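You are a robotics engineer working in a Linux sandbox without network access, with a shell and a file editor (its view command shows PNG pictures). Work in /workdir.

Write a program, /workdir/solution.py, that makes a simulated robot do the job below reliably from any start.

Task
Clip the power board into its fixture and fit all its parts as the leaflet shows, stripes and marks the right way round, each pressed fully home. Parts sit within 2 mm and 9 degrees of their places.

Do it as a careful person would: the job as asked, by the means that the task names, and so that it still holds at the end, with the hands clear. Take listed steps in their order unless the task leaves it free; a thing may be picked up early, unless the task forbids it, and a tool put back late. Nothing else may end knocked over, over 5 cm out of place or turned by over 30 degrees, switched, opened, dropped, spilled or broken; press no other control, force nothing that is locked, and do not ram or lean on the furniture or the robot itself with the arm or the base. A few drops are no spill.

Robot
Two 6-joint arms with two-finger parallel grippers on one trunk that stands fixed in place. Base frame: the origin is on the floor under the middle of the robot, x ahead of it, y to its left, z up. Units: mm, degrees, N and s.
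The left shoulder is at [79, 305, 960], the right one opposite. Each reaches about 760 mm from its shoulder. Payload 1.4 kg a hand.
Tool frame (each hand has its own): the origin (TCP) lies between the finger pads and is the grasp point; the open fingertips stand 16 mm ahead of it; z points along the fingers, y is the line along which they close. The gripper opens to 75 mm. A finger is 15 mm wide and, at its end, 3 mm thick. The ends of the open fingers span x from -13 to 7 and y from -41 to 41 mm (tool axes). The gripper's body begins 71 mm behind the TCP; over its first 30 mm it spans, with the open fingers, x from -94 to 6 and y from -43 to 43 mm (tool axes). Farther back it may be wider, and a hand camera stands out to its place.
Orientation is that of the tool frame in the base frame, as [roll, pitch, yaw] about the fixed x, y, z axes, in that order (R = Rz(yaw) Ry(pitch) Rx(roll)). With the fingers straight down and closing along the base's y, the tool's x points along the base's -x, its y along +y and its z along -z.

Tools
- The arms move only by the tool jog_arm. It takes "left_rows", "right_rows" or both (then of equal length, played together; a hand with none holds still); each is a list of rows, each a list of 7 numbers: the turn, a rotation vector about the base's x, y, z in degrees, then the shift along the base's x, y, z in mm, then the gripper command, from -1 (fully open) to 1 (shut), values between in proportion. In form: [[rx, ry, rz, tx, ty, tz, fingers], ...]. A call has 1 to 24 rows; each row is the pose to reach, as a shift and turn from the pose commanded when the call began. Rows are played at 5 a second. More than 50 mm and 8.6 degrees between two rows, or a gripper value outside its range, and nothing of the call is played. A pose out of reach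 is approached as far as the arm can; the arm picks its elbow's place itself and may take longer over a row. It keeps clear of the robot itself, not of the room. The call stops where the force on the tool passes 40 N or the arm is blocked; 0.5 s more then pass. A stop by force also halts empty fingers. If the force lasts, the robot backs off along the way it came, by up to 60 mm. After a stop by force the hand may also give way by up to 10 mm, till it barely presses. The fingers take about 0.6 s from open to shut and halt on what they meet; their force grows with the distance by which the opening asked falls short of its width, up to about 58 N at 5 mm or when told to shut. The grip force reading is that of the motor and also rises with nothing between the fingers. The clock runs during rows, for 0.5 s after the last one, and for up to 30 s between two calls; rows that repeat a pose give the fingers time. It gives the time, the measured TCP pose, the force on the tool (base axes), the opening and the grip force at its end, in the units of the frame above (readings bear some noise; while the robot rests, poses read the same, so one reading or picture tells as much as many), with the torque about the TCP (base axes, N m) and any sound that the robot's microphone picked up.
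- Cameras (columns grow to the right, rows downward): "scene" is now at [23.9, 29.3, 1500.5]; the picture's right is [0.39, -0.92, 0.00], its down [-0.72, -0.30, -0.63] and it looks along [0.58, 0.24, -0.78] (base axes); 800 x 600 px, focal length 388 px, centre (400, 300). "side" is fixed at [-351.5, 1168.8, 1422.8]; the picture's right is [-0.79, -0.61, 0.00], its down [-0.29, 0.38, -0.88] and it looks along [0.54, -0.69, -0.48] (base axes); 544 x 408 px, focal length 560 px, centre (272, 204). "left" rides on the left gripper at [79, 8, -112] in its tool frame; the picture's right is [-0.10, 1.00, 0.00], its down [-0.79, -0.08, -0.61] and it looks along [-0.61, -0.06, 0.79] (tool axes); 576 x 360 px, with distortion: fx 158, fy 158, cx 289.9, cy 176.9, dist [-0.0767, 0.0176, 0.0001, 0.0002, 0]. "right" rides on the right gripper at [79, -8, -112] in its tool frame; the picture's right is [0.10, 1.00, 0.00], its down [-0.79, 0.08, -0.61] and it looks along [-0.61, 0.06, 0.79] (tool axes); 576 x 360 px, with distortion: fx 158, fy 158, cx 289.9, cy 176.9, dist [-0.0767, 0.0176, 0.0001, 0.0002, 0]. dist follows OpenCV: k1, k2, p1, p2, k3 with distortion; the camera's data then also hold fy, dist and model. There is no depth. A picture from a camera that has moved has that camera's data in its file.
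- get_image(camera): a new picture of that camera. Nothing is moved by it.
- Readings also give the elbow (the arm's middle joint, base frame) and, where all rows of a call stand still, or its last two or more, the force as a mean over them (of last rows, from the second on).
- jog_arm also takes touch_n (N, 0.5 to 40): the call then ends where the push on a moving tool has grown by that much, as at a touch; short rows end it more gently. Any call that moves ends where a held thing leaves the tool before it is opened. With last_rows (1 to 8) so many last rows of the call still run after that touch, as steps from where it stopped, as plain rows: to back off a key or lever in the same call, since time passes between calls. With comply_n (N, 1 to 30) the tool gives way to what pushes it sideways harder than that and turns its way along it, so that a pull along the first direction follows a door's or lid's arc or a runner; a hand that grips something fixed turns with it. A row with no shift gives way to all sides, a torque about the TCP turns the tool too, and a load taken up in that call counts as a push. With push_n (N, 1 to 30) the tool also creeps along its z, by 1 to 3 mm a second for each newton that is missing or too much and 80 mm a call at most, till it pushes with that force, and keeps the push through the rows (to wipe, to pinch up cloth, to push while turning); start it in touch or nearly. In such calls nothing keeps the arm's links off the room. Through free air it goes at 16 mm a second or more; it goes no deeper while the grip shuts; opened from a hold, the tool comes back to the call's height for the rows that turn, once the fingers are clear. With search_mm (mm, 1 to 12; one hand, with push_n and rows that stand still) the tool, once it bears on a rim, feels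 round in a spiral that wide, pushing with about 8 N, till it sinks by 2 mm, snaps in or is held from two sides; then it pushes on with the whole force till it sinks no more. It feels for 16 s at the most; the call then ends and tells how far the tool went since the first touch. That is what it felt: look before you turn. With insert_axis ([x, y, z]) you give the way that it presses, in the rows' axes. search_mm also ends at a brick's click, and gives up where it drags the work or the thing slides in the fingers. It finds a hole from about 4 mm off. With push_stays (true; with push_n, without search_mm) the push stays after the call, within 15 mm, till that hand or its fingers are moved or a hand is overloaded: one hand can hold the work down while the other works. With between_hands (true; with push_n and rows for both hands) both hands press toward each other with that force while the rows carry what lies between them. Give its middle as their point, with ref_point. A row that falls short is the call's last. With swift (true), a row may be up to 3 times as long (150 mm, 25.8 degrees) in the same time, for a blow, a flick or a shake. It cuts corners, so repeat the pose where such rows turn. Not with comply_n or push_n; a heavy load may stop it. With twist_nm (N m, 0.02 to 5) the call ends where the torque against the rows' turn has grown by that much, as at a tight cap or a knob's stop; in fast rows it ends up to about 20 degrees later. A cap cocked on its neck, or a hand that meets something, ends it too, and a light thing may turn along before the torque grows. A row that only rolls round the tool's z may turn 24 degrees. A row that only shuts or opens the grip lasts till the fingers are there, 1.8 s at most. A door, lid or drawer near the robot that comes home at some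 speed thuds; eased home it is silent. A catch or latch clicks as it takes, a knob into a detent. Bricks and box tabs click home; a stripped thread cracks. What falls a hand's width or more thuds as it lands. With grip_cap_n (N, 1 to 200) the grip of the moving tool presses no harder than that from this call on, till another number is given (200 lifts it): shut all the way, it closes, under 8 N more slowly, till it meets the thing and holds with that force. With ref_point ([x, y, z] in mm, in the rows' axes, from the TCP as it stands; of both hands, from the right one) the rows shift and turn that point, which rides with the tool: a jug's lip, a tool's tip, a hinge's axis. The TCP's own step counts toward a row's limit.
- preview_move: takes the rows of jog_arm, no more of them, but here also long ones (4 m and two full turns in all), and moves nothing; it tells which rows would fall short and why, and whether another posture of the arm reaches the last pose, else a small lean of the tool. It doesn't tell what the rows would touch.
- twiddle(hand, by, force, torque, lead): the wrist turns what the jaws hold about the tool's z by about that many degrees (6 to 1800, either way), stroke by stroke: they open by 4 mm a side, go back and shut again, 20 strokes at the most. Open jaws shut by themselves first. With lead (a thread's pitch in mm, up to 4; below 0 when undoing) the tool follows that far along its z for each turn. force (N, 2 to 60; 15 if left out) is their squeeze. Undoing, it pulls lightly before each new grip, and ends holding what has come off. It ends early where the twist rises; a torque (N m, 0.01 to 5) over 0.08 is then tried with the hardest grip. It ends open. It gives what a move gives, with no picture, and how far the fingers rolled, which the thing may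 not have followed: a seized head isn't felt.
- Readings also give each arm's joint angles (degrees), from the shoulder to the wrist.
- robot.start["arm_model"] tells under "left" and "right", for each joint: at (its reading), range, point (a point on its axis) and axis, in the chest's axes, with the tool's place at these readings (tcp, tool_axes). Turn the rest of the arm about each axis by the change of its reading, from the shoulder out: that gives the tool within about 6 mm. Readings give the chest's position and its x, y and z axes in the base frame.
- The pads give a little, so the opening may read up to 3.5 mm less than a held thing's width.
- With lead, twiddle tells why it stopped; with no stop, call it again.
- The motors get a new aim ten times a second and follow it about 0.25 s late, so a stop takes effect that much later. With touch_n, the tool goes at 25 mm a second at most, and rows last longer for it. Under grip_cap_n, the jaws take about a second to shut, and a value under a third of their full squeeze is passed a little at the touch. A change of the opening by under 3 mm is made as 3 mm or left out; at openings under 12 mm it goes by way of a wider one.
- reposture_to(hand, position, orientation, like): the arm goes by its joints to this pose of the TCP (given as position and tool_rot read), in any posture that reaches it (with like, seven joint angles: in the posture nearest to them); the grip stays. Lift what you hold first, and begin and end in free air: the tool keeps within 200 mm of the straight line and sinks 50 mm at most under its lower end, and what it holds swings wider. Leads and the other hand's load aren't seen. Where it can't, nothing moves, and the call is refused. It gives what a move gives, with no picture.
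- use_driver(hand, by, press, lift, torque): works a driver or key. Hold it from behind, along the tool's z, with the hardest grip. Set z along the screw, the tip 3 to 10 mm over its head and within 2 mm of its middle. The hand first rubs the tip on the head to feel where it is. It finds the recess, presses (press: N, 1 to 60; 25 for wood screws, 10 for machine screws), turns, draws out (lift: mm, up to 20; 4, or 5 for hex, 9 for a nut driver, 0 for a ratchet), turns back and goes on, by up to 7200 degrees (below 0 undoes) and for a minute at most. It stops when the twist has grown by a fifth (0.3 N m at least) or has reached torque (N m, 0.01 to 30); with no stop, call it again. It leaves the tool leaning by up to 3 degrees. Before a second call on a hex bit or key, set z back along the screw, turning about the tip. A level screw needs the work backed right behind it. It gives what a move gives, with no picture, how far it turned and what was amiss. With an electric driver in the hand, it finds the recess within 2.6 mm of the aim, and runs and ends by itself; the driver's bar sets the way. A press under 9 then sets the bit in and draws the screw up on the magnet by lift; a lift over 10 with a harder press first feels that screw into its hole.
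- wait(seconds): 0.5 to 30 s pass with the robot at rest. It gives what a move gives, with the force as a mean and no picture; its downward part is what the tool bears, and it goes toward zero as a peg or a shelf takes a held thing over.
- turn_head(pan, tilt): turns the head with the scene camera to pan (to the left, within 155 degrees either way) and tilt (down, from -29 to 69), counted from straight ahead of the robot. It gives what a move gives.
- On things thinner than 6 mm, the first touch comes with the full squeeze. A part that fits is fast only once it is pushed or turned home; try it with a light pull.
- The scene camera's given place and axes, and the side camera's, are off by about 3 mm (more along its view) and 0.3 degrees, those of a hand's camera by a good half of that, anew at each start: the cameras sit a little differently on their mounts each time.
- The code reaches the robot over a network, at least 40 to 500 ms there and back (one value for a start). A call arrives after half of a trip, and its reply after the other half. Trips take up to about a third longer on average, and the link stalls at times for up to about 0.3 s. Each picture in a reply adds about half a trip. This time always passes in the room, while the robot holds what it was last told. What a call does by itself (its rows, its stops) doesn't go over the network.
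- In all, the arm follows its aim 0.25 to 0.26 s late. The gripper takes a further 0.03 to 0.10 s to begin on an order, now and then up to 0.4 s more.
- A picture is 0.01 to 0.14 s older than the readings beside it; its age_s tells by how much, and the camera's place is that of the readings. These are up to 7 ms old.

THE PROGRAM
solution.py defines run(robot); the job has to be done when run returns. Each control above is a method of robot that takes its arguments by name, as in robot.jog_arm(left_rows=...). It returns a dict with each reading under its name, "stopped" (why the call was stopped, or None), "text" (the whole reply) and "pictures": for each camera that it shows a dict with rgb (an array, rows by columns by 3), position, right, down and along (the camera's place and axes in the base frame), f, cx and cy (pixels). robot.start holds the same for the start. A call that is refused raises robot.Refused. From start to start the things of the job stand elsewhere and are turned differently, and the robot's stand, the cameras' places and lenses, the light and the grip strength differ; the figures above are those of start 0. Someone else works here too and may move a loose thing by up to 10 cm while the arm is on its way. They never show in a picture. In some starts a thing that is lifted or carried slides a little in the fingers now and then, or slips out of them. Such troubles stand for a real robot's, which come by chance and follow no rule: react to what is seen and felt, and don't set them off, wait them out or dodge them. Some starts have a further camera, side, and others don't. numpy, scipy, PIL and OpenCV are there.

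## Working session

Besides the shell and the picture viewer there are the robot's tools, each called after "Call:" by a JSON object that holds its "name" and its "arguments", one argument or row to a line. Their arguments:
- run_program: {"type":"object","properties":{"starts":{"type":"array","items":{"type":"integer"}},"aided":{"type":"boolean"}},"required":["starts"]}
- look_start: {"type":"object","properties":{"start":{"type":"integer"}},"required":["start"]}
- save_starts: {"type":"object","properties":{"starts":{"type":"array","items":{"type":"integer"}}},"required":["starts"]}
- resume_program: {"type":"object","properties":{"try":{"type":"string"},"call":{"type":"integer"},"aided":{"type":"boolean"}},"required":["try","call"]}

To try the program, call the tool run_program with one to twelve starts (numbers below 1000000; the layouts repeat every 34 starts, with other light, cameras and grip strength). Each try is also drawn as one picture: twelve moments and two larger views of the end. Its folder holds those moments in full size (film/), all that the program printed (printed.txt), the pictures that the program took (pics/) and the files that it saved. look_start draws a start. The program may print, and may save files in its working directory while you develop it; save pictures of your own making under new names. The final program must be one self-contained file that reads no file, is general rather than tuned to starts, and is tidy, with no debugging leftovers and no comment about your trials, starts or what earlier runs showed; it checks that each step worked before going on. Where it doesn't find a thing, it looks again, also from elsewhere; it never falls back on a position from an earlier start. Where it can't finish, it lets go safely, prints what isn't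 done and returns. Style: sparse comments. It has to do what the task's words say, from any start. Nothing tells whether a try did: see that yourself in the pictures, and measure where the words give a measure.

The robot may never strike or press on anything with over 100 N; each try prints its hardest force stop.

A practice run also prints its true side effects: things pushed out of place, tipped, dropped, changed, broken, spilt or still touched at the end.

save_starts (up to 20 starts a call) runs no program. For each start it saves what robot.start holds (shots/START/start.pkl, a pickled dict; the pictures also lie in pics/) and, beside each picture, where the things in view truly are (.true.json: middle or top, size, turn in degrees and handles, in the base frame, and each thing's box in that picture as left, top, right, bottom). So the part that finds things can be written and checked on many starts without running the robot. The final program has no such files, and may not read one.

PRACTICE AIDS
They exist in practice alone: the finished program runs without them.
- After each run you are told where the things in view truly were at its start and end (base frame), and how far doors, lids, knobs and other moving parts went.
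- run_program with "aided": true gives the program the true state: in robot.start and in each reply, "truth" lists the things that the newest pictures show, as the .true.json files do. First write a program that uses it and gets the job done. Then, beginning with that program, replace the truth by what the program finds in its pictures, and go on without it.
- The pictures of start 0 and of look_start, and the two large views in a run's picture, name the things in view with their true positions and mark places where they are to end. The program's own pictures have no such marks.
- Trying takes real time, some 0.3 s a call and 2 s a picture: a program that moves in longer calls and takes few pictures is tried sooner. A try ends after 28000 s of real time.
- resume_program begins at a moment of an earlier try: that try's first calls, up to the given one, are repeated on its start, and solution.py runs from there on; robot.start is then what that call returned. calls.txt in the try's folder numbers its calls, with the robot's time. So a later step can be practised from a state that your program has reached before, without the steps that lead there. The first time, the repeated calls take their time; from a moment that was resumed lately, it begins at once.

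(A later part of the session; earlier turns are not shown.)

View /workdir/v/a.png

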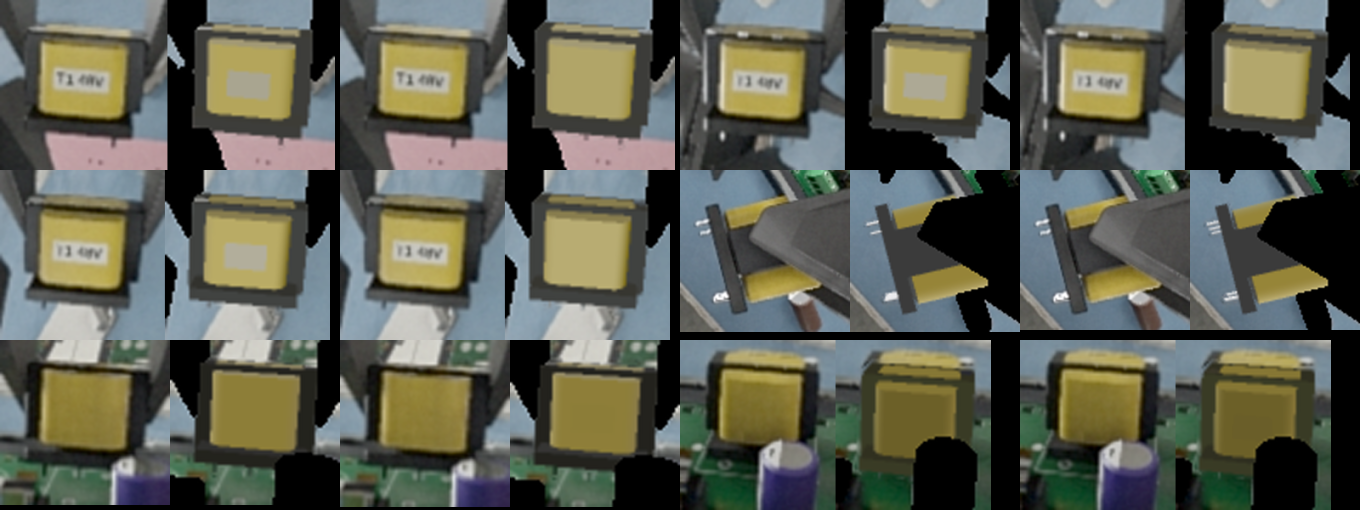

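```bash
cd /workdir && wc src/*.py && cat src/a_geometry.py src/b_models.py
```

```text
   199   1081   7177 src/a_geometry.py
   465   3187  21761 src/b_models.py
   437   3051  23179 src/c_vision.py
   331   1639  14659 src/d_robot.py
   127    786   5920 src/e_grasps.py
   332   2230  18409 src/f_cell.py
   326   2152  18990 src/g_find.py
   182   1393  11507 src/h_plan.py
   426   2446  21117 src/i_work.py
   320   1562  14695 src/j_job.py
  3145  19527 157414 total
"""Clips the power board into its fixture and fits its parts as the leaflet shows."""
import itertools
import math
from contextlib import suppress
from copy import copy
from dataclasses import dataclass, field, replace
from functools import cached_property, lru_cache, partial

import cv2
import numpy as np
from scipy.linalg import block_diag
from scipy.ndimage import maximum_filter
from scipy.spatial import ConvexHull
from scipy.spatial.distance import cdist
from scipy.spatial.transform import Rotation

cv2.setNumThreads(1)

TABLE = 740.0
SIDE = {"left": 1, "right": -1}
OTHER = {"left": "right", "right": "left"}
UP = np.array([0.0, 0.0, 1.0])
rad, deg, norm = np.radians, np.degrees, np.linalg.norm


# ---------------------------------------------------------------- geometry

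def about(axis, a):
    R, i, j = np.zeros(np.shape(a) + (3, 3)), (axis + 1) % 3, (axis + 2) % 3
    R[..., axis, axis], R[..., i, i], R[..., j, i] = 1, np.cos(a), np.sin(a)
    R[..., j, j], R[..., i, j] = R[..., i, i], -R[..., j, i]
    return R


rx, ry, rz = (partial(about, axis) for axis in range(3))


def pose(R=None, p=(0, 0, 0)):
    T = np.zeros(np.broadcast_shapes(np.shape(R)[:-2], np.shape(p)[:-1]) + (4, 4))
    T[..., :3, :3], T[..., :3, 3], T[..., 3, 3] = np.eye(3) if R is None else R, p, 1
    return T


def inv(T):
    R = np.swapaxes(T[..., :3, :3], -1, -2)
    return pose(R, -(R @ T[..., :3, 3:])[..., 0])


def apply(T, P):
    """Points under one pose, or under each of many."""
    P = np.asarray(P, float)
    return P @ np.swapaxes(T[..., :3, :3], -1, -2) + (T[..., None, :3, 3] if T.ndim > 2 and P.ndim > 1 else T[..., :3, 3])


def shifted(T, d):
    return pose(T[..., :3, :3], T[..., :3, 3] + d)


def turned(T, R, centre):
    """A pose turned about a point."""
    return pose(R, centre - R @ centre) @ T


def rotvec(R):
    return cv2.Rodrigues(np.ascontiguousarray(R, float))[0].ravel()


def rotation(v):
    return cv2.Rodrigues(np.ascontiguousarray(v, float))[0]


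def twist(v):
    return pose(rotation(v[3:]), v[:3])


def untwist(T):
    return np.r_[T[:3, 3], Rotation.from_matrix(T[:3, :3]).as_rotvec()]


def skew(p):
    return np.array([[0, -p[2], p[1]], [p[2], 0, -p[0]], [-p[1], p[0], 0]])


def adjoint(T):
    R = T[:3, :3]
    return np.block([[R, skew(T[:3, 3]) @ R], [np.zeros((3, 3)), R]])


def carried(cov, frame):
    return adjoint(frame) @ cov @ adjoint(frame).T


def spread(shift, turn, frame=np.eye(4)):
    """Covariance of a pose, from deviations (mm, degrees) in a frame that is given in the pose's own."""
    return carried(np.diag(np.r_[np.broadcast_to(shift, 3), rad(np.broadcast_to(turn, 3))] ** 2), frame)


def unit(v):
    return np.asarray(v, float) / np.maximum(norm(v, axis=-1, keepdims=True), 1e-9)


def angle(A, B):
    return deg(np.arccos(np.clip(((A[..., :3, :3] * B[..., :3, :3]).sum((-1, -2)) - 1) / 2, -1, 1)))


def heading(T):
    return math.atan2(T[1, 0], T[0, 0])


def aim(yaw, lean, roll=0.0):
    """Tool orientation: its camera looks toward yaw, and the fingers lean that way from straight down."""
    return rz(rad(yaw)) @ rx(rad(roll)) @ ry(rad(180 - lean))


# ---------------------------------------------------------------- arm

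LIMITS = rad([[-148, 173], [-88, 118], [28, 175], [-88, 88], [-88, 88], [-118, 118]])
UPPER, FORE, BEND = 264.0, math.hypot(245, 60), math.atan2(60, 245)
FLANGE = np.array([44, 0, 166.3])
LINK_MASSES = 1.2, 1.0, 0.45, 0.4, 0.6
LINK_CENTRES = (0, 0, 132), (-50, 0, 120), (0, 0, 55), (0, 0, 35), (-40, 0, -85)
GIVE = rad([0, 0.06, 0.03, 0.4, 0.3, 0.3])
BACKLASH = rad([0.19, 0.06, 0.02, 0.02, 0.05, 0.07])
FRICTION = rad([0.23, 0.84, 0.41, 0.32, 0.41, 0.34])
STIFFNESS = np.array([80.0, 80, 80, 10, 10, 10])


def links(hand, q):
    """Frames at the shoulder, the elbow, the wrist's two joints and the TCP."""
    s, q = SIDE[hand], np.moveaxis(q, -1, 0)
    R = rz(-s * q[0])
    shoulder = pose(R @ ry(q[1]), [60, s * 300, 960] + R @ [20, 0, 0])
    elbow = shoulder @ pose(ry(q[2]), [0, 0, UPPER])
    wrist = elbow @ pose(ry(q[3]), [-60, 0, 245])
    swivel = wrist @ pose(rx(-s * q[4]), [0, 0, 74])
    R = rz(-s * q[5])
    return shoulder, elbow, wrist, swivel, swivel @ pose(R, R @ FLANGE)


def forward(hand, q):
    return links(hand, q)[-1]


def inverse(hand, T):
    """Joint angles for tool poses; out of reach, the elbow comes out beyond its limit."""
    s, R = SIDE[hand], T[..., :3, :3]
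    x, y, z = np.moveaxis(T[..., :3, 3] - R @ FLANGE - (60, s * 300, 960), -1, 0)
    turn = np.arctan2(y, x)
    M = rz(-turn) @ R
    pitch = np.arctan2(M[..., 0, 2], M[..., 2, 2]) % (2 * math.pi)
    r, z = np.hypot(x, y) - 20 - 74 * np.sin(pitch), z - 74 * np.cos(pitch)
    c = np.clip((r * r + z * z - UPPER ** 2 - FORE ** 2) / (2 * UPPER * FORE), -1, 1)
    bend = np.arccos(c)
    lift = np.arctan2(r, z) - np.arctan2(FORE * np.sin(bend), UPPER + FORE * c)
    return np.stack([-s * turn, lift, bend + BEND, pitch - lift - bend - BEND,
                     s * np.arcsin(np.clip(M[..., 1, 2], -1, 1)), -s * np.arctan2(M[..., 1, 0], M[..., 1, 1])], -1)


def berth(hand, q):
    """Room between a hand and the space round the trunk that the robot keeps it out of."""
    balls = np.array([(x, y, -78, 35) for x in (-81, -6) for y in (-30, 30)] + [(-44, 0, -150, 36), (40, 0, -122, 30), (88, 0, -124, 22)])
    beyond = np.abs(apply(forward(hand, q), balls[:, :3]) - (0, 0, 842)) - (166, 445, 38)
    return (norm(np.maximum(beyond, 0), axis=-1) - balls[:, 3]).min(-1)


def slack(hand, q):
    """Degrees, roughly, to the nearest joint limit or the trunk."""
    return np.minimum(deg(np.minimum(q - LIMITS[:, 0], LIMITS[:, 1] - q).min(-1)), berth(hand, q) / 2 + 2)


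def limbs(hand, q):
    """Middles of balls, about 50 mm in radius, that fill an arm from its upper half on; the last two are the hand."""
    frames = links(hand, q)
    spots = ([(0, 0, 110), (0, 0, 190)], [(0, 0, 0), (-55, 0, 60), (-60, 0, 120), (-60, 0, 180)], [(0, 0, 0)], [(0, 0, 0)],
             [(-44, 0, -90), (0, 0, -10)])
    return np.concatenate([apply(T, P) for T, P in zip(frames, spots)], -2)


def axes(hand, frames):
    """Direction of each joint's axis, and a point on it."""
    s, (shoulder, elbow, wrist, swivel, tool) = SIDE[hand], frames
    ways = [(0, 0, -s), shoulder[:3, 1], elbow[:3, 1], wrist[:3, 1], -s * swivel[:3, 0], -s * tool[:3, 2]]
    return np.array(ways), np.array([(60, s * 300, 960)] + [T[:3, 3] for T in (shoulder, elbow, wrist, swivel, swivel)])


def sag(hand, q):
    """How far the arm's weight bends each joint beyond its reading."""
    frames = links(hand, q)
    ways, points = axes(hand, frames)
    centres = np.array([apply(T, c) for T, c in zip(frames, LINK_CENTRES)])
    moments = np.cross(centres - points[:, None], -9.81e-3 * UP) * (np.arange(1, 6) >= np.arange(6)[:, None])[..., None]
    return GIVE * np.einsum("jk,jlk,l->j", ways, moments, LINK_MASSES)


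def mount(hand):
    """The hand camera in the tool frame."""
    s = SIDE[hand]
    along, right = unit([-0.6088, -0.0598 * s, 0.791]), unit([-0.0598 * s, 0.6088, 0])
    return pose(np.stack([right, np.cross(along, right), along], 1), [78.6, 7.4 * s, -112])


# ---------------------------------------------------------------- shapes of the things

# Typical colour of a face that looks up, and how far a face may depart from it.
PAINTS = {
    "white": ((175, 170, 165), 25), "black": ((34, 33, 35), 20), "metal": ((125, 125, 127), 70),
    "purple": ((55, 36, 102), 15), "brown": ((80, 46, 38), 15), "blue": ((40, 100, 175), 15),
    "green": ((50, 135, 68), 15), "orange": ((165, 80, 35), 15), "yellow": ((190, 165, 45), 15),
    "copper": ((100, 66, 40), 25), "core": ((42, 98, 62), 20), "alloy": ((130, 130, 133), 40),
    "resist": ((26, 82, 45), 25), "ink": ((170, 112, 142), 25), "brass": ((110, 90, 35), 30),
    "amber": ((200, 135, 50), 20), "frame": ((52, 50, 56), 30), "floor": ((85, 86, 86), 30),
    "rail": ((135, 135, 133), 50), "pink": ((175, 115, 130), 20), "lid": ((125, 128, 135), 40),
    "finger": ((42, 41, 42), 25), "shade": ((55, 55, 56), 40), "chrome": ((85, 90, 98), 50),
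    "steel": ((135, 135, 136), 20), "hollow": ((66, 64, 60), 20), "table": ((80, 108, 135), 20),
}
PAINT = {name: k for k, name in enumerate(PAINTS)}
COLOURS = np.array([c for c, _ in PAINTS.values()], np.float32)
LEEWAY = np.array([d for _, d in PAINTS.values()], np.float32)
GLITTER = np.array([{"copper": 0.92, "chrome": 4}.get(name, 0) for name in PAINTS], np.float32)
SHINY = PAINT["alloy"], PAINT["shade"]
CORNERS = np.array(list(itertools.product((-1, 1), repeat=3)), float)


class Solid:
    """A box, or a cylinder along one of its axes."""

    planes = np.zeros((0, 4))

    def __init__(self, paint, x, y, z, axis=None):
        span = np.array([(-s, s) if np.isscalar(s) else s for s in (x, y, z)], float)
        self.paint, self.axis = PAINT[paint], axis
        self.centre, self.half = span.mean(1), np.abs(span[:, 1] - span[:, 0]) / 2
        self.corners = self.centre + CORNERS * self.half

    def placed(self, T):
        """A copy that is shifted, and may be turned end for end."""
        solid = copy(self)
        solid.centre, solid.corners, solid.planes = apply(T, self.centre), apply(T, self.corners), self.planes @ inv(T)
        return solid

    def outline(self):
        """Points whose hull is the solid."""
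        if self.axis is None:
            return self.corners
        ring = [(math.cos(a), math.sin(a), end) for a in rad(np.arange(0, 360, 15)) for end in (-1, 1)]
        return self.centre + np.roll(ring, self.axis + 1, 1) * self.half

    def distance(self, P):
        d = np.abs(P - self.centre) - self.half
        if self.axis is not None:
            a, b = (self.axis + 1) % 3, (self.axis + 2) % 3
            d = np.stack([d[..., self.axis], np.hypot(P[..., a] - self.centre[a], P[..., b] - self.centre[b]) - self.half[a]], -1)
        return norm(np.maximum(d, 0), axis=-1) + np.minimum(d.max(-1), 0)


class Wedge(Solid):
    """The hull of some points."""

    def __init__(self, paint, points):
        points = np.array(points, float)
        super().__init__(paint, *zip(points.min(0), points.max(0)))
        self.corners = points
        self.planes = np.unique(ConvexHull(points).equations.round(5), axis=0)

    def distance(self, P):
        return (P @ self.planes[:, :3].T + self.planes[:, 3]).max(-1)


def near(c, r):
    return c - r, c + r


def post(paint, x, y, r, z):
    return Solid(paint, near(x, r), near(y, r), z, 2)


class Model:
    """Solids in a thing's own frame; marks(points, normals, paints) recolours spots on them. A round thing has an axis."""

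    def __init__(self, solids, marks=None, ink=None, axis=None):
        self.solids, self.marks, self.ink, self.axis = solids, marks, ink, axis
        corners = np.concatenate([s.corners for s in solids])
        self.box = Solid("black", *zip(corners.min(0), corners.max(0)))

    def distance(self, P):
        return np.min([s.distance(P) for s in self.solids], 0)

    @cached_property
    def hull(self):
        points = np.concatenate([s.outline() for s in self.solids])
        return points[ConvexHull(points).vertices]

    @cached_property
    def middle(self):
        return np.average([s.centre for s in self.solids], 0, [s.half.prod() for s in self.solids])

    @cached_property
    def legs(self):
        return [s.centre * (1, 1, 0) for s in self.solids if s.centre[2] < -1]

    def resting(self, down):
        """The pose on a level with one side down and the middle over the origin."""
        R = rx(math.pi) if down[2] > 0.999 else rotation(unit(np.cross(down, -UP)) * math.acos(-down[2]))
        return pose(R, [*-(R @ self.middle)[:2], -(self.hull @ R[2]).min()])


def mark(paints, where, paint):
    paints[where] = PAINT[paint]


PIN = 5.0


def pins(places):
    return [post("metal", x, y, 0.55, (-PIN + 0.3, 0)) for x, y in places]


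def capacitor(paint, r, height, pitch):
    def marks(P, N, paints):
        x, y, z = P.T
        inset = (r - np.hypot(x, y)) * (N[:, 2] > 0.9)
        mark(paints, inset > 1.5, "lid")
        mark(paints, (inset > 1.1) & (x < -0.29 * r), "white")
        mark(paints, (inset > 0) & (np.abs(x + 0.63 * r) < 0.06 * r) & (np.abs(y) < 0.25 * r), "floor")
        mark(paints, (x < -0.88 * r) & (z > 3.2) & (z < height - 0.8), "white")
    return Model([post(paint, 0, 0, r, (0.4, height))] + pins([(-pitch / 2, 0), (pitch / 2, 0)]), marks, axis=2)


def terminal(paint, ways):
    xs = 10.0 * (np.arange(ways) - (ways - 1) / 2)

    def marks(P, N, paints):
        off = np.abs(P[:, :1] - xs).min(1)
        mark(paints, (N[:, 2] > 0.9) & (np.hypot(off, P[:, 1] - 2.2) < 1.1), "black")
        mark(paints, (N[:, 1] < -0.9) & (off < 2.9) & (np.abs(P[:, 2] - 7) < 3.5), "black")
    body = Wedge(paint, [(s * 5 * ways, y, z) for s in (-1, 1) for y, z in ((-7, 0), (-7, 13.4), (-3.3, 19), (7, 19), (7, 0))])
    return Model([body] + [post("steel", x, 2.2, 2.6, (18, 20.1)) for x in xs] + pins([(x, 0) for x in xs]), marks)


def header():
    def marks(P, N, paints):
        mark(paints, (N[:, 2] > 0.9) & (np.abs(P[:, 0]) < 4.1) & (np.abs(P[:, 1]) < 10.2), "hollow")
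    return Model([Solid("white", 5.9, 12, (0, 15)), Solid("white", (5.9, 8), 4, (7, 15))] + pins([(0, -6), (0, 6)]), marks)


def relay():
    def marks(P, N, paints):
        top = (N[:, 2] > 0.9) & (np.abs(P[:, 1]) < 5.7)
        mark(paints, top & (np.abs(P[:, 0] + 11.5) < 2), "white")
        mark(paints, top & (np.abs(P[:, 0] - 2.5) < 8.5) & (np.abs(P[:, 1]) < 1.6) & (P[:, 0] % 1 < 0.45), "white")
    return Model([Solid("blue", 14.5, 6.5, (0, 20.5))] + pins([(-10, -3.75), (-10, 3.75), (10, 0)]), marks)


def choke():
    def marks(P, N, paints):
        ring = paints == PAINT["copper"]
        r = np.hypot(P[:, 0], P[:, 2] - 15)
        mark(paints, ring & (np.abs(P[:, 0]) < 0.41 * r), "core")
        mark(paints, ring & (r < 4), "black")
    return Model([Solid("white", 12.9, 9, (0, 3)), Solid("copper", 12.7, 6.9, near(15, 12.7), 1),
                  Solid("white", 1, 7.6, (3, 27.8))] + pins(itertools.product((-9, 9), (-6, 6))), marks)


def transformer():
    def marks(P, N, paints):
        top = (N[:, 2] > 0.9) & (P[:, 2] > 31)
        mark(paints, top & (np.abs(P[:, 0]) < 15.6) & (np.abs(P[:, 1]) < 5.5), "yellow")
        mark(paints, top & (np.hypot(P[:, 0] + 18, P[:, 1] + 3.5) < 2.9), "white")
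        mark(paints, (N[:, 1] < -0.9) & (np.abs(P[:, 0]) < 7) & (np.abs(P[:, 2] - 17) < 4.5), "lid")
    z = (6, 29.8)
    coil = [Solid("yellow", 14.5, 11.5, z), Solid("yellow", 9.5, 16.5, z)]
    coil += [post("yellow", x, y, 5, z) for x in (-9.5, 9.5) for y in (-11.5, 11.5)]
    legs = pins([(-12, -13), (12, -13), (-12, 13), (0, 13), (12, 13)])
    return Model([Solid("black", 21, 7.5, (0, 32)), Solid("black", 18.5, 17.5, (0, 4.5))] + coil + legs, marks)


def regulator():
    def marks(P, N, paints):
        mark(paints, (np.abs(P[:, 0]) < 16.5) & (P[:, 1] > -3.1) & (P[:, 1] < 10) & (np.abs(N[:, 2]) < 0.5), "shade")
    fins = [Solid("alloy", near(x, 0.8), (-4, 11.5), (0, 39)) for x in np.linspace(-16.2, 16.2, 7)]
    device = [Solid("black", 8, (-11.5, -6.5), (6, 26))]
    legs = pins([(-14, 3.8), (14, 3.8), (-5, -9.4), (0, -9.4), (5, -9.4)])
    return Model([Solid("alloy", 17, (-6.5, -3), (0, 39))] + fins + device + legs, marks)


def fuse():
    def marks(P, N, paints):
        mark(paints, np.abs(P[:, 0]) > 9.7, "alloy")
        mark(paints, np.abs(P[:, 0]) > 11.5, "chrome")
    return Model([Solid("white", 19, 5, 5, 0)], marks, axis=0)


INK_STEP = 0.25
HOLDER = np.array([-16.0, -7.0])


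def silkscreen():
    """How much white there is on the board, as a picture."""
    k = 4 / INK_STEP
    img = np.zeros((int(130 * k), int(200 * k)), np.uint8)

    def at(x, y):
        return round((x + 100) * k), round((65 - y) * k)

    def disc(x, y, r, value=255, start=0, end=360):
        cv2.ellipse(img, at(x, y), (round(r * k),) * 2, 0, start, end, value, -1)

    def patch(x, y, w, h, value=255):
        cv2.rectangle(img, at(x - w / 2, y - h / 2), at(x + w / 2, y + h / 2), value, -1)

    def text(words, x, y, w, h):
        sheet = np.zeros((90, 60 * len(words)), np.uint8)
        cv2.putText(sheet, words, (10, 70), cv2.FONT_HERSHEY_SIMPLEX, 2, 255, 8)
        u, v, du, dv = cv2.boundingRect(sheet)
        (a, b), (c, d) = at(x - w / 2, y + h / 2), at(x + w / 2, y - h / 2)
        img[b:d, a:c] = cv2.resize(sheet[v:v + dv, u:u + du], (c - a, d - b), interpolation=cv2.INTER_AREA)

    for slot in SLOTS:
        kind, (x, y) = KINDS[slot.kind], slot.place
        w, h = kind.outline
        if kind.axis == 2:
            disc(x, y, w / 2 + 0.3)
            disc(x, y, w / 2 - 0.3, 0)
            disc(x, y, w / 2, 255, 90 + slot.turn, 270 + slot.turn)
        elif w:
            patch(x, y, w + 0.6, h + 0.6)
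            patch(x, y, w - 0.6, h - 0.6, 0)
        if slot.kind == "relay":
            patch(x - w / 2 + 1.4, y, 2.8, h)
        for hole in slot.holes():
            disc(*hole, 2.4, 170)
            disc(*hole, 1.15, 0)
    patch(91, -7, 3.2, 8.2)
    disc(-5, 31, 2.2)
    for x in (-92, 92):
        disc(x, -58, 3.6, 170)
        disc(x, -58, 2.2, 0)
    cv2.fillConvexPoly(img, np.array([at(-97, 62), at(-85, 62), at(-97, 50)]), 235)
    for words, x, y, w in (("C1", -68, 52, 8.6), ("C2", -32, 52, 8.8), ("U2", 70, 52.2, 8.8), ("L1", -66.2, 6.8, 8),
                           ("C3", 31.8, 5.8, 8.8), ("C4", 56.9, 5.8, 9), ("J3", 82, 9.6, 8.2), ("F1", -16, -19, 8),
                           ("J1", -64.2, -34.2, 7.8), ("K1", -20, -34.6, 8.8), ("K2", 19, -34.6, 9), ("J2", 64, -34.2, 8),
                           ("PWR-48", -10.9, -60, 22), ("REV B", 12.3, -60, 17.4)):
        text(words, x, y, w, 5 if len(words) == 2 else 4)
    img = cv2.resize(img, None, fx=0.25, fy=0.25, interpolation=cv2.INTER_AREA)
    return cv2.GaussianBlur(img.astype(np.float32) / 255, (0, 0), 0.8)


def board_model():
    x, y = HOLDER
    holder = [Solid("black", near(x, 22), near(y, 8), (0, 8))]
    holder += [Solid("black", near(x + s * 21, 1), near(y, 4.2), (8, 14.5)) for s in (-1, 1)]
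    holder += [Solid("brass", near(x + s * 14.4, 3.5), near(y + t * 6.3, 0.9), (8, 19.5)) for s in (-1, 1) for t in (-1, 1)]
    return Model([Solid("resist", 100, 65, (-1.6, 0))] + holder, ink=silkscreen())


@lru_cache(4)
def assembly(*slots):
    """The board with the parts of some slots on it."""
    pieces = [(KINDS[slot.kind].model, slot.seat) for slot in slots]

    def marks(P, N, paints):
        above = np.flatnonzero(P[:, 2] > 0.05)
        x, y = P[above, 0], P[above, 1]
        for model, T in pieces:
            own = above[(np.abs(x - T[0, 3]) < model.box.half[0] + 1) & (np.abs(y - T[1, 3]) < model.box.half[1] + 1)]
            if model.marks:
                some = paints[own]
                model.marks(apply(inv(T), P[own]), N[own] @ T[:3, :3], some)
                paints[own] = some
    return Model(BOARD.model.solids + [s.placed(T) for model, T in pieces for s in model.solids if s.centre[2] > 0], marks, BOARD.model.ink)


def fixture_model():
    def marks(P, N, paints):
        x, y = P[:, 0], P[:, 1]
        top = (N[:, 2] > 0.9) & (np.abs(P[:, 2]) < 0.1)
        mark(paints, top & (x > -117.8) & (y - 82 > 1.3 * (x + 103.3)), "yellow")
        mark(paints, top & (np.abs(x - 1.5) < 48) & (np.abs(y + 74) < 2.6), "lid")
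        screw = np.hypot(np.abs(np.abs(x) - 80) - 40, np.abs(y) - 86) < 1.6
        mark(paints, screw & (N[:, 2] > 0.9), "black")
    solids = [Solid("floor", 100, 65, (-12, -10.3))]
    for s in (-1, 1):
        solids += [Solid("frame", (s * 100.5, s * 130), 90, (-12, 0)), Solid("frame", 100.5, (s * 65.5, s * 90), (-12, 0)),
                   Solid("frame", (s * 95, s * 100.5), 65.5, (-12, -1.8)), Solid("frame", 95, (s * 60, s * 65.5), (-12, -1.8)),
                   Solid("frame", (s * 86, s * 95), (-60, -52), (-12, -1.8)), post("metal", s * 92, -58, 1.6, (-2, 1.5)),
                   Solid("rail", 130, (s * 82, s * 90), (0, 4))]
        solids += [Solid("floor", (s * 130, s * 146), near(y, 10), (-12, -9)) for y in (-60, 60)]
    return Model(solids, marks)


def clip_model():
    return Model([Solid("amber", (-7.5, 15.3), 4.9, (0.3, 3.4)), Solid("amber", (-6.5, 14.4), 2.1, (3.4, 15.5)),
                  post("metal", 0, 0, 2, (15, 16))])


# Sections of a finger: z, the x of its slanted edge, its inner and its outer face.
FINGER = (16, -5, 0, 2.9), (-8, -26.5, 0.7, 6.8), (-46, -70, 3.2, 22.3), (-52, -94, 3.2, 27), (-66, -94, 3.2, 27)
EDGE = 6.5


def leaflet_model():
    def marks(P, N, paints):
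        x, z = P[:, 0], P[:, 2]
        mark(paints, (np.abs(np.abs(np.abs(x) - 100) - 50) < 41) & (np.abs(z % 81 - 34) < 22) & (z < 230) & ((z > 80) | (x < -100)), "floor")
        mark(paints, (np.abs(np.abs(x - 53) - 79) < 53) & (np.abs(z - 46) < 29), "black")
    return Model([Wedge("white", [(x, y + t, z) for x in (-211, 211) for y, z in ((0, 0), (150, 266)) for t in (0, 6)])], marks)


def wing(pivot, turn):
    """A swing clip on the fixture, from open at 0 degrees to shut at 90."""
    return pose(rz(np.sign(pivot[1]) * rad(90 + np.sign(pivot[0]) * turn)), (*pivot, 0))


@lru_cache(32)
def fingers(gap, pieces=2):
    return Model([Wedge("finger", [(x, s * (gap / 2 + y), z) for z, slant, *faces in FINGER[k:k + 2] for x in (slant, EDGE) for y in faces])
                  for s in (-1, 1) for k in range(pieces)])


@lru_cache(32)
def gripper(hand, gap, camera=True):
    y = 9 * SIDE[hand]
    body = [Solid("finger", (-94, 7), 43, (-92, -65)), post("finger", -44, 0, 29, (-200, -92))]
    stalk = [Solid("finger", (-20, 90), near(y, 10), (-130, -113)), Solid("finger", (73, 103), near(y, 12), (-139, -109))]
    return Model(fingers(gap, 4).solids + body + stalk * camera)


@lru_cache(64)
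def bulk(hand, gap, leeway=0):
    """Balls (x, y, z, radius) that fill the gripper; leeway lets it swing by some degrees about the fingertips."""
    balls = []
    for z in (14.6, 11, 7, 2, -4, -11, -19, -28, -39, -54):
        slant, inner, outer = (np.interp(-z, [-f[0] for f in FINGER], [f[k] for f in FINGER]) for k in (1, 2, 3))
        r = (outer - inner) / 2
        for x in np.linspace(slant + r, EDGE - r, int((EDGE - slant) / (2.5 + 1.3 * r)) + 1):
            balls += [(x, s * (gap / 2 + inner + r), z, r + max(-0.04 * z, 0)) for s in (-1, 1)]
    balls += [(x, y, -78, 20) for x in (-81, -56, -31, -6) for y in (-30, -10, 10, 30)]
    balls += [(-44, 0, z, 34) for z in (-110, -140, -170)] + [(x, 9 * SIDE[hand], -122, 13) for x in (0, 20, 40, 60)]
    balls = np.array(balls + [(88, 9 * SIDE[hand], -124, 19)])
    balls[:, 3] += rad(leeway) * np.hypot(balls[:, 0], balls[:, 2] - 16)
    return balls


class Pinch(Solid):
    """Two opposite faces to grip: those of a box across one axis."""

    def __init__(self, across, x, y, z):
        super().__init__("black", x, y, z)
        self.across = across


@dataclass(eq=False)
class Kind:
    """A sort of part: its outline on the board, its grips, its flattest side, and the axis that it is round about."""
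    model: Model
    outline: tuple = (0, 0)
    pinches: tuple = ()
    down: tuple = (0, 0, -1)
    axis: int = None
    marked: bool = True
    makeshift: tuple = ()
    vague: float = 0.4
    snaps: bool = False
    weight: float = 0.1

    @cached_property
    def ends(self):
        box = self.model.box
        return Pinch(2 if self.axis is None else self.axis, *zip(box.centre - box.half, box.centre + box.half))

    @property
    def shiny(self):
        return self.model.solids[0].paint in SHINY

    def spins(self, step):
        return [np.eye(4)] if self.axis is None else list(pose(about(self.axis, rad(np.arange(0, 360, step)))))

    @cached_property
    def alike(self):
        """Turns that change nothing."""
        return np.array([np.eye(4)] if self.marked else [pose(rz(a)) @ S for a in (0, math.pi) for S in self.spins(15)])

    @cached_property
    def flips(self):
        """Turns that leave the bulk as it is, but not the marks or the pins."""
        centre = pose(None, self.model.middle)
        halves = [np.eye(4)] + [pose(about(k, math.pi)) for k in (range(3) if self.axis is None else (0,))]
        turns = [centre @ H @ S @ inv(centre) for H in halves for S in self.spins(30)]
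        return [T for T in turns if angle(T, self.alike).min() > 1]

    @cached_property
    def rests(self):
        """The ways in which the part can lie on a level, the likeliest first."""
        downs = []
        for down in [S[:3, :3] @ self.down for S in self.spins(45)] + [*np.eye(3), *-np.eye(3)] * (self.axis != 0):
            if all((self.alike[:, :3, :3] @ other @ down).max() < 0.9 for other in downs):
                downs.append(down)
        return [self.model.resting(down) for down in downs]

    @cached_property
    def steady(self):
        """The rests on which it doesn't topple."""
        ways = rz(rad(np.arange(0, 360, 10)))[:, :, 0]
        feet = [P[P[:, 2] < 0.6] for P in (apply(T, self.model.hull) for T in self.rests)]
        return [T for T, P in zip(self.rests, feet) if ((P @ ways.T).max(0).min() > 1.5 if self.axis is None else abs(T[2, self.axis]) < 0.1)]

    def oddity(self, T):
        """From 0 for the likeliest way to lie to 1 for one that needs a prop."""
        tilts = [deg(math.acos(min(rest[2, :3] @ T[2, :3], 1))) for rest in self.steady]
        return min((min(tilts) / 16) ** 2 + 0.3 * (np.argmin(tilts) > 0), 1) if self.axis is None else 0


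@dataclass(frozen=True)
class Slot:
    kind: str
    place: tuple
    turn: int = 0

    @property
    def seat(self):
        return pose(rz(rad(self.turn)), (*self.place, 13.5 * (self.kind == "fuse")))

    @property
    def entry(self):
        """Where the hand lets go: the fuse is laid on its clips."""
        return shifted(self.seat, 6 * UP * (self.kind == "fuse"))

    def holes(self):
        return [apply(self.seat, leg)[:2] for leg in KINDS[self.kind].model.legs]


KINDS = {
    "header": Kind(header(), (14, 25.6), (Pinch(1, 6, 12, (0, 15)),), (0.94, 0, -0.342), makeshift=(Pinch(0, (-6, 8), 4, (7, 14)),)),
    "fuse": Kind(fuse(), (0, 0), (Pinch(1, 12, 5.1, 1.5), Pinch(0, 19, 4.4, 4.4)), axis=0, marked=False, vague=1.2, snaps=True),
    "choke": Kind(choke(), (27.8, 19.6), (Pinch(1, 10, 7.5, (6, 26)), Pinch(0, 12.5, 7, (12, 18))), marked=False),
    "small capacitor": Kind(capacitor("purple", 8, 24.8, 7.5), (18, 18), (Pinch(1, 1.5, 8, (0, 25)),), (-1, 0, 0), 2),
    "relay": Kind(relay(), (31, 14.8), (Pinch(1, 14.5, 6.5, (0, 20.5)), Pinch(0, 14.5, 6.5, (0, 20.5)))),
    "four-way terminal": Kind(terminal("orange", 4), (41.8, 15.6), (Pinch(1, 20, 7, (0, 15)), Pinch(0, 20, 7, (0, 19))), (0, -1, 0), snaps=True),
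    "three-way terminal": Kind(terminal("green", 3), (32, 15.6), (Pinch(1, 15, 7, (0, 15)), Pinch(0, 15, 7, (0, 19))), (0, -1, 0), snaps=True),
    "transformer": Kind(transformer(), (43.6, 36.8), (Pinch(1, 9.5, 16.5, (6, 29)), Pinch(0, 21, 7.5, (0, 32))), weight=1.5),
    "regulator": Kind(regulator(), (35.8, 26), (Pinch(0, 17, (-6.5, 11.5), (0, 39)), Pinch(1, 8, 11.5, (6, 26))), (0, -1, 0), snaps=True),
    "large capacitor": Kind(capacitor("brown", 12.5, 40.5, 10), (26.8, 26.8), (Pinch(1, 1.5, 12.5, (0, 40.5)),), (-1, 0, 0), 2, snaps=True),
}
SLOTS = [
    Slot("header", (82, -7)), Slot("fuse", tuple(HOLDER)),
    Slot("choke", (-66, -7)), Slot("small capacitor", (32, -7)), Slot("small capacitor", (57, -7), 180),
    Slot("relay", (-20, -46)), Slot("relay", (19, -46)),
    Slot("four-way terminal", (64, -46)), Slot("three-way terminal", (-64, -46)),
    Slot("transformer", (20, 35)),
    Slot("regulator", (70, 35)), Slot("large capacitor", (-32, 35)), Slot("large capacitor", (-68, 35)),
]
BOARD = Kind(board_model(), (0, 0), tuple(Pinch(axis, near(HOLDER[0], 22), near(HOLDER[1], 8), (0, 7)) for axis in (0, 1)), weight=1.65)
BOARD_CORNERS = CORNERS[::2] * (100, 65, 0)
LUMP = Kind(Model([post("black", 0, 0, 20, (0, 32))]))
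PIVOTS = list(itertools.product((-109, 109), (-28, 28)))
FIXTURE, CLIP = fixture_model(), clip_model()
OPEN_FIXTURE = Model(FIXTURE.solids + [Solid("amber", near(x, s.half[1]), y + np.sign(y) * np.array(near(s.centre[0], s.half[0])),
                                             near(s.centre[2], s.half[2])) for x, y in PIVOTS for s in CLIP.solids[:2]], FIXTURE.marks)
LEAFLET = leaflet_model()
PLATES = (Model([Solid("pink", 100, 90, (0, 9)), Solid("pink", (-98, -60), (-61, -43), (9, 18))]), Model([Solid("pink", 120, 32, (0, 9))]))
REST = Model([Solid("white", 75, 45, (0, 3))] + [Solid("white", (s * 63, s * 75), 45, (0, 22)) for s in (-1, 1)])
SEAT = pose(None, (0, 0, 0.9))
PLINTH = Model([Solid("black", (-75, 160), 414, (878, 895)), post("black", 0, 0, 110, (0, 880)), post("black", -46, 0, 45, (890, 1450))]
               + [post("black", 60, y, 55, (890, 1000)) for y in (-300, 300)])
```

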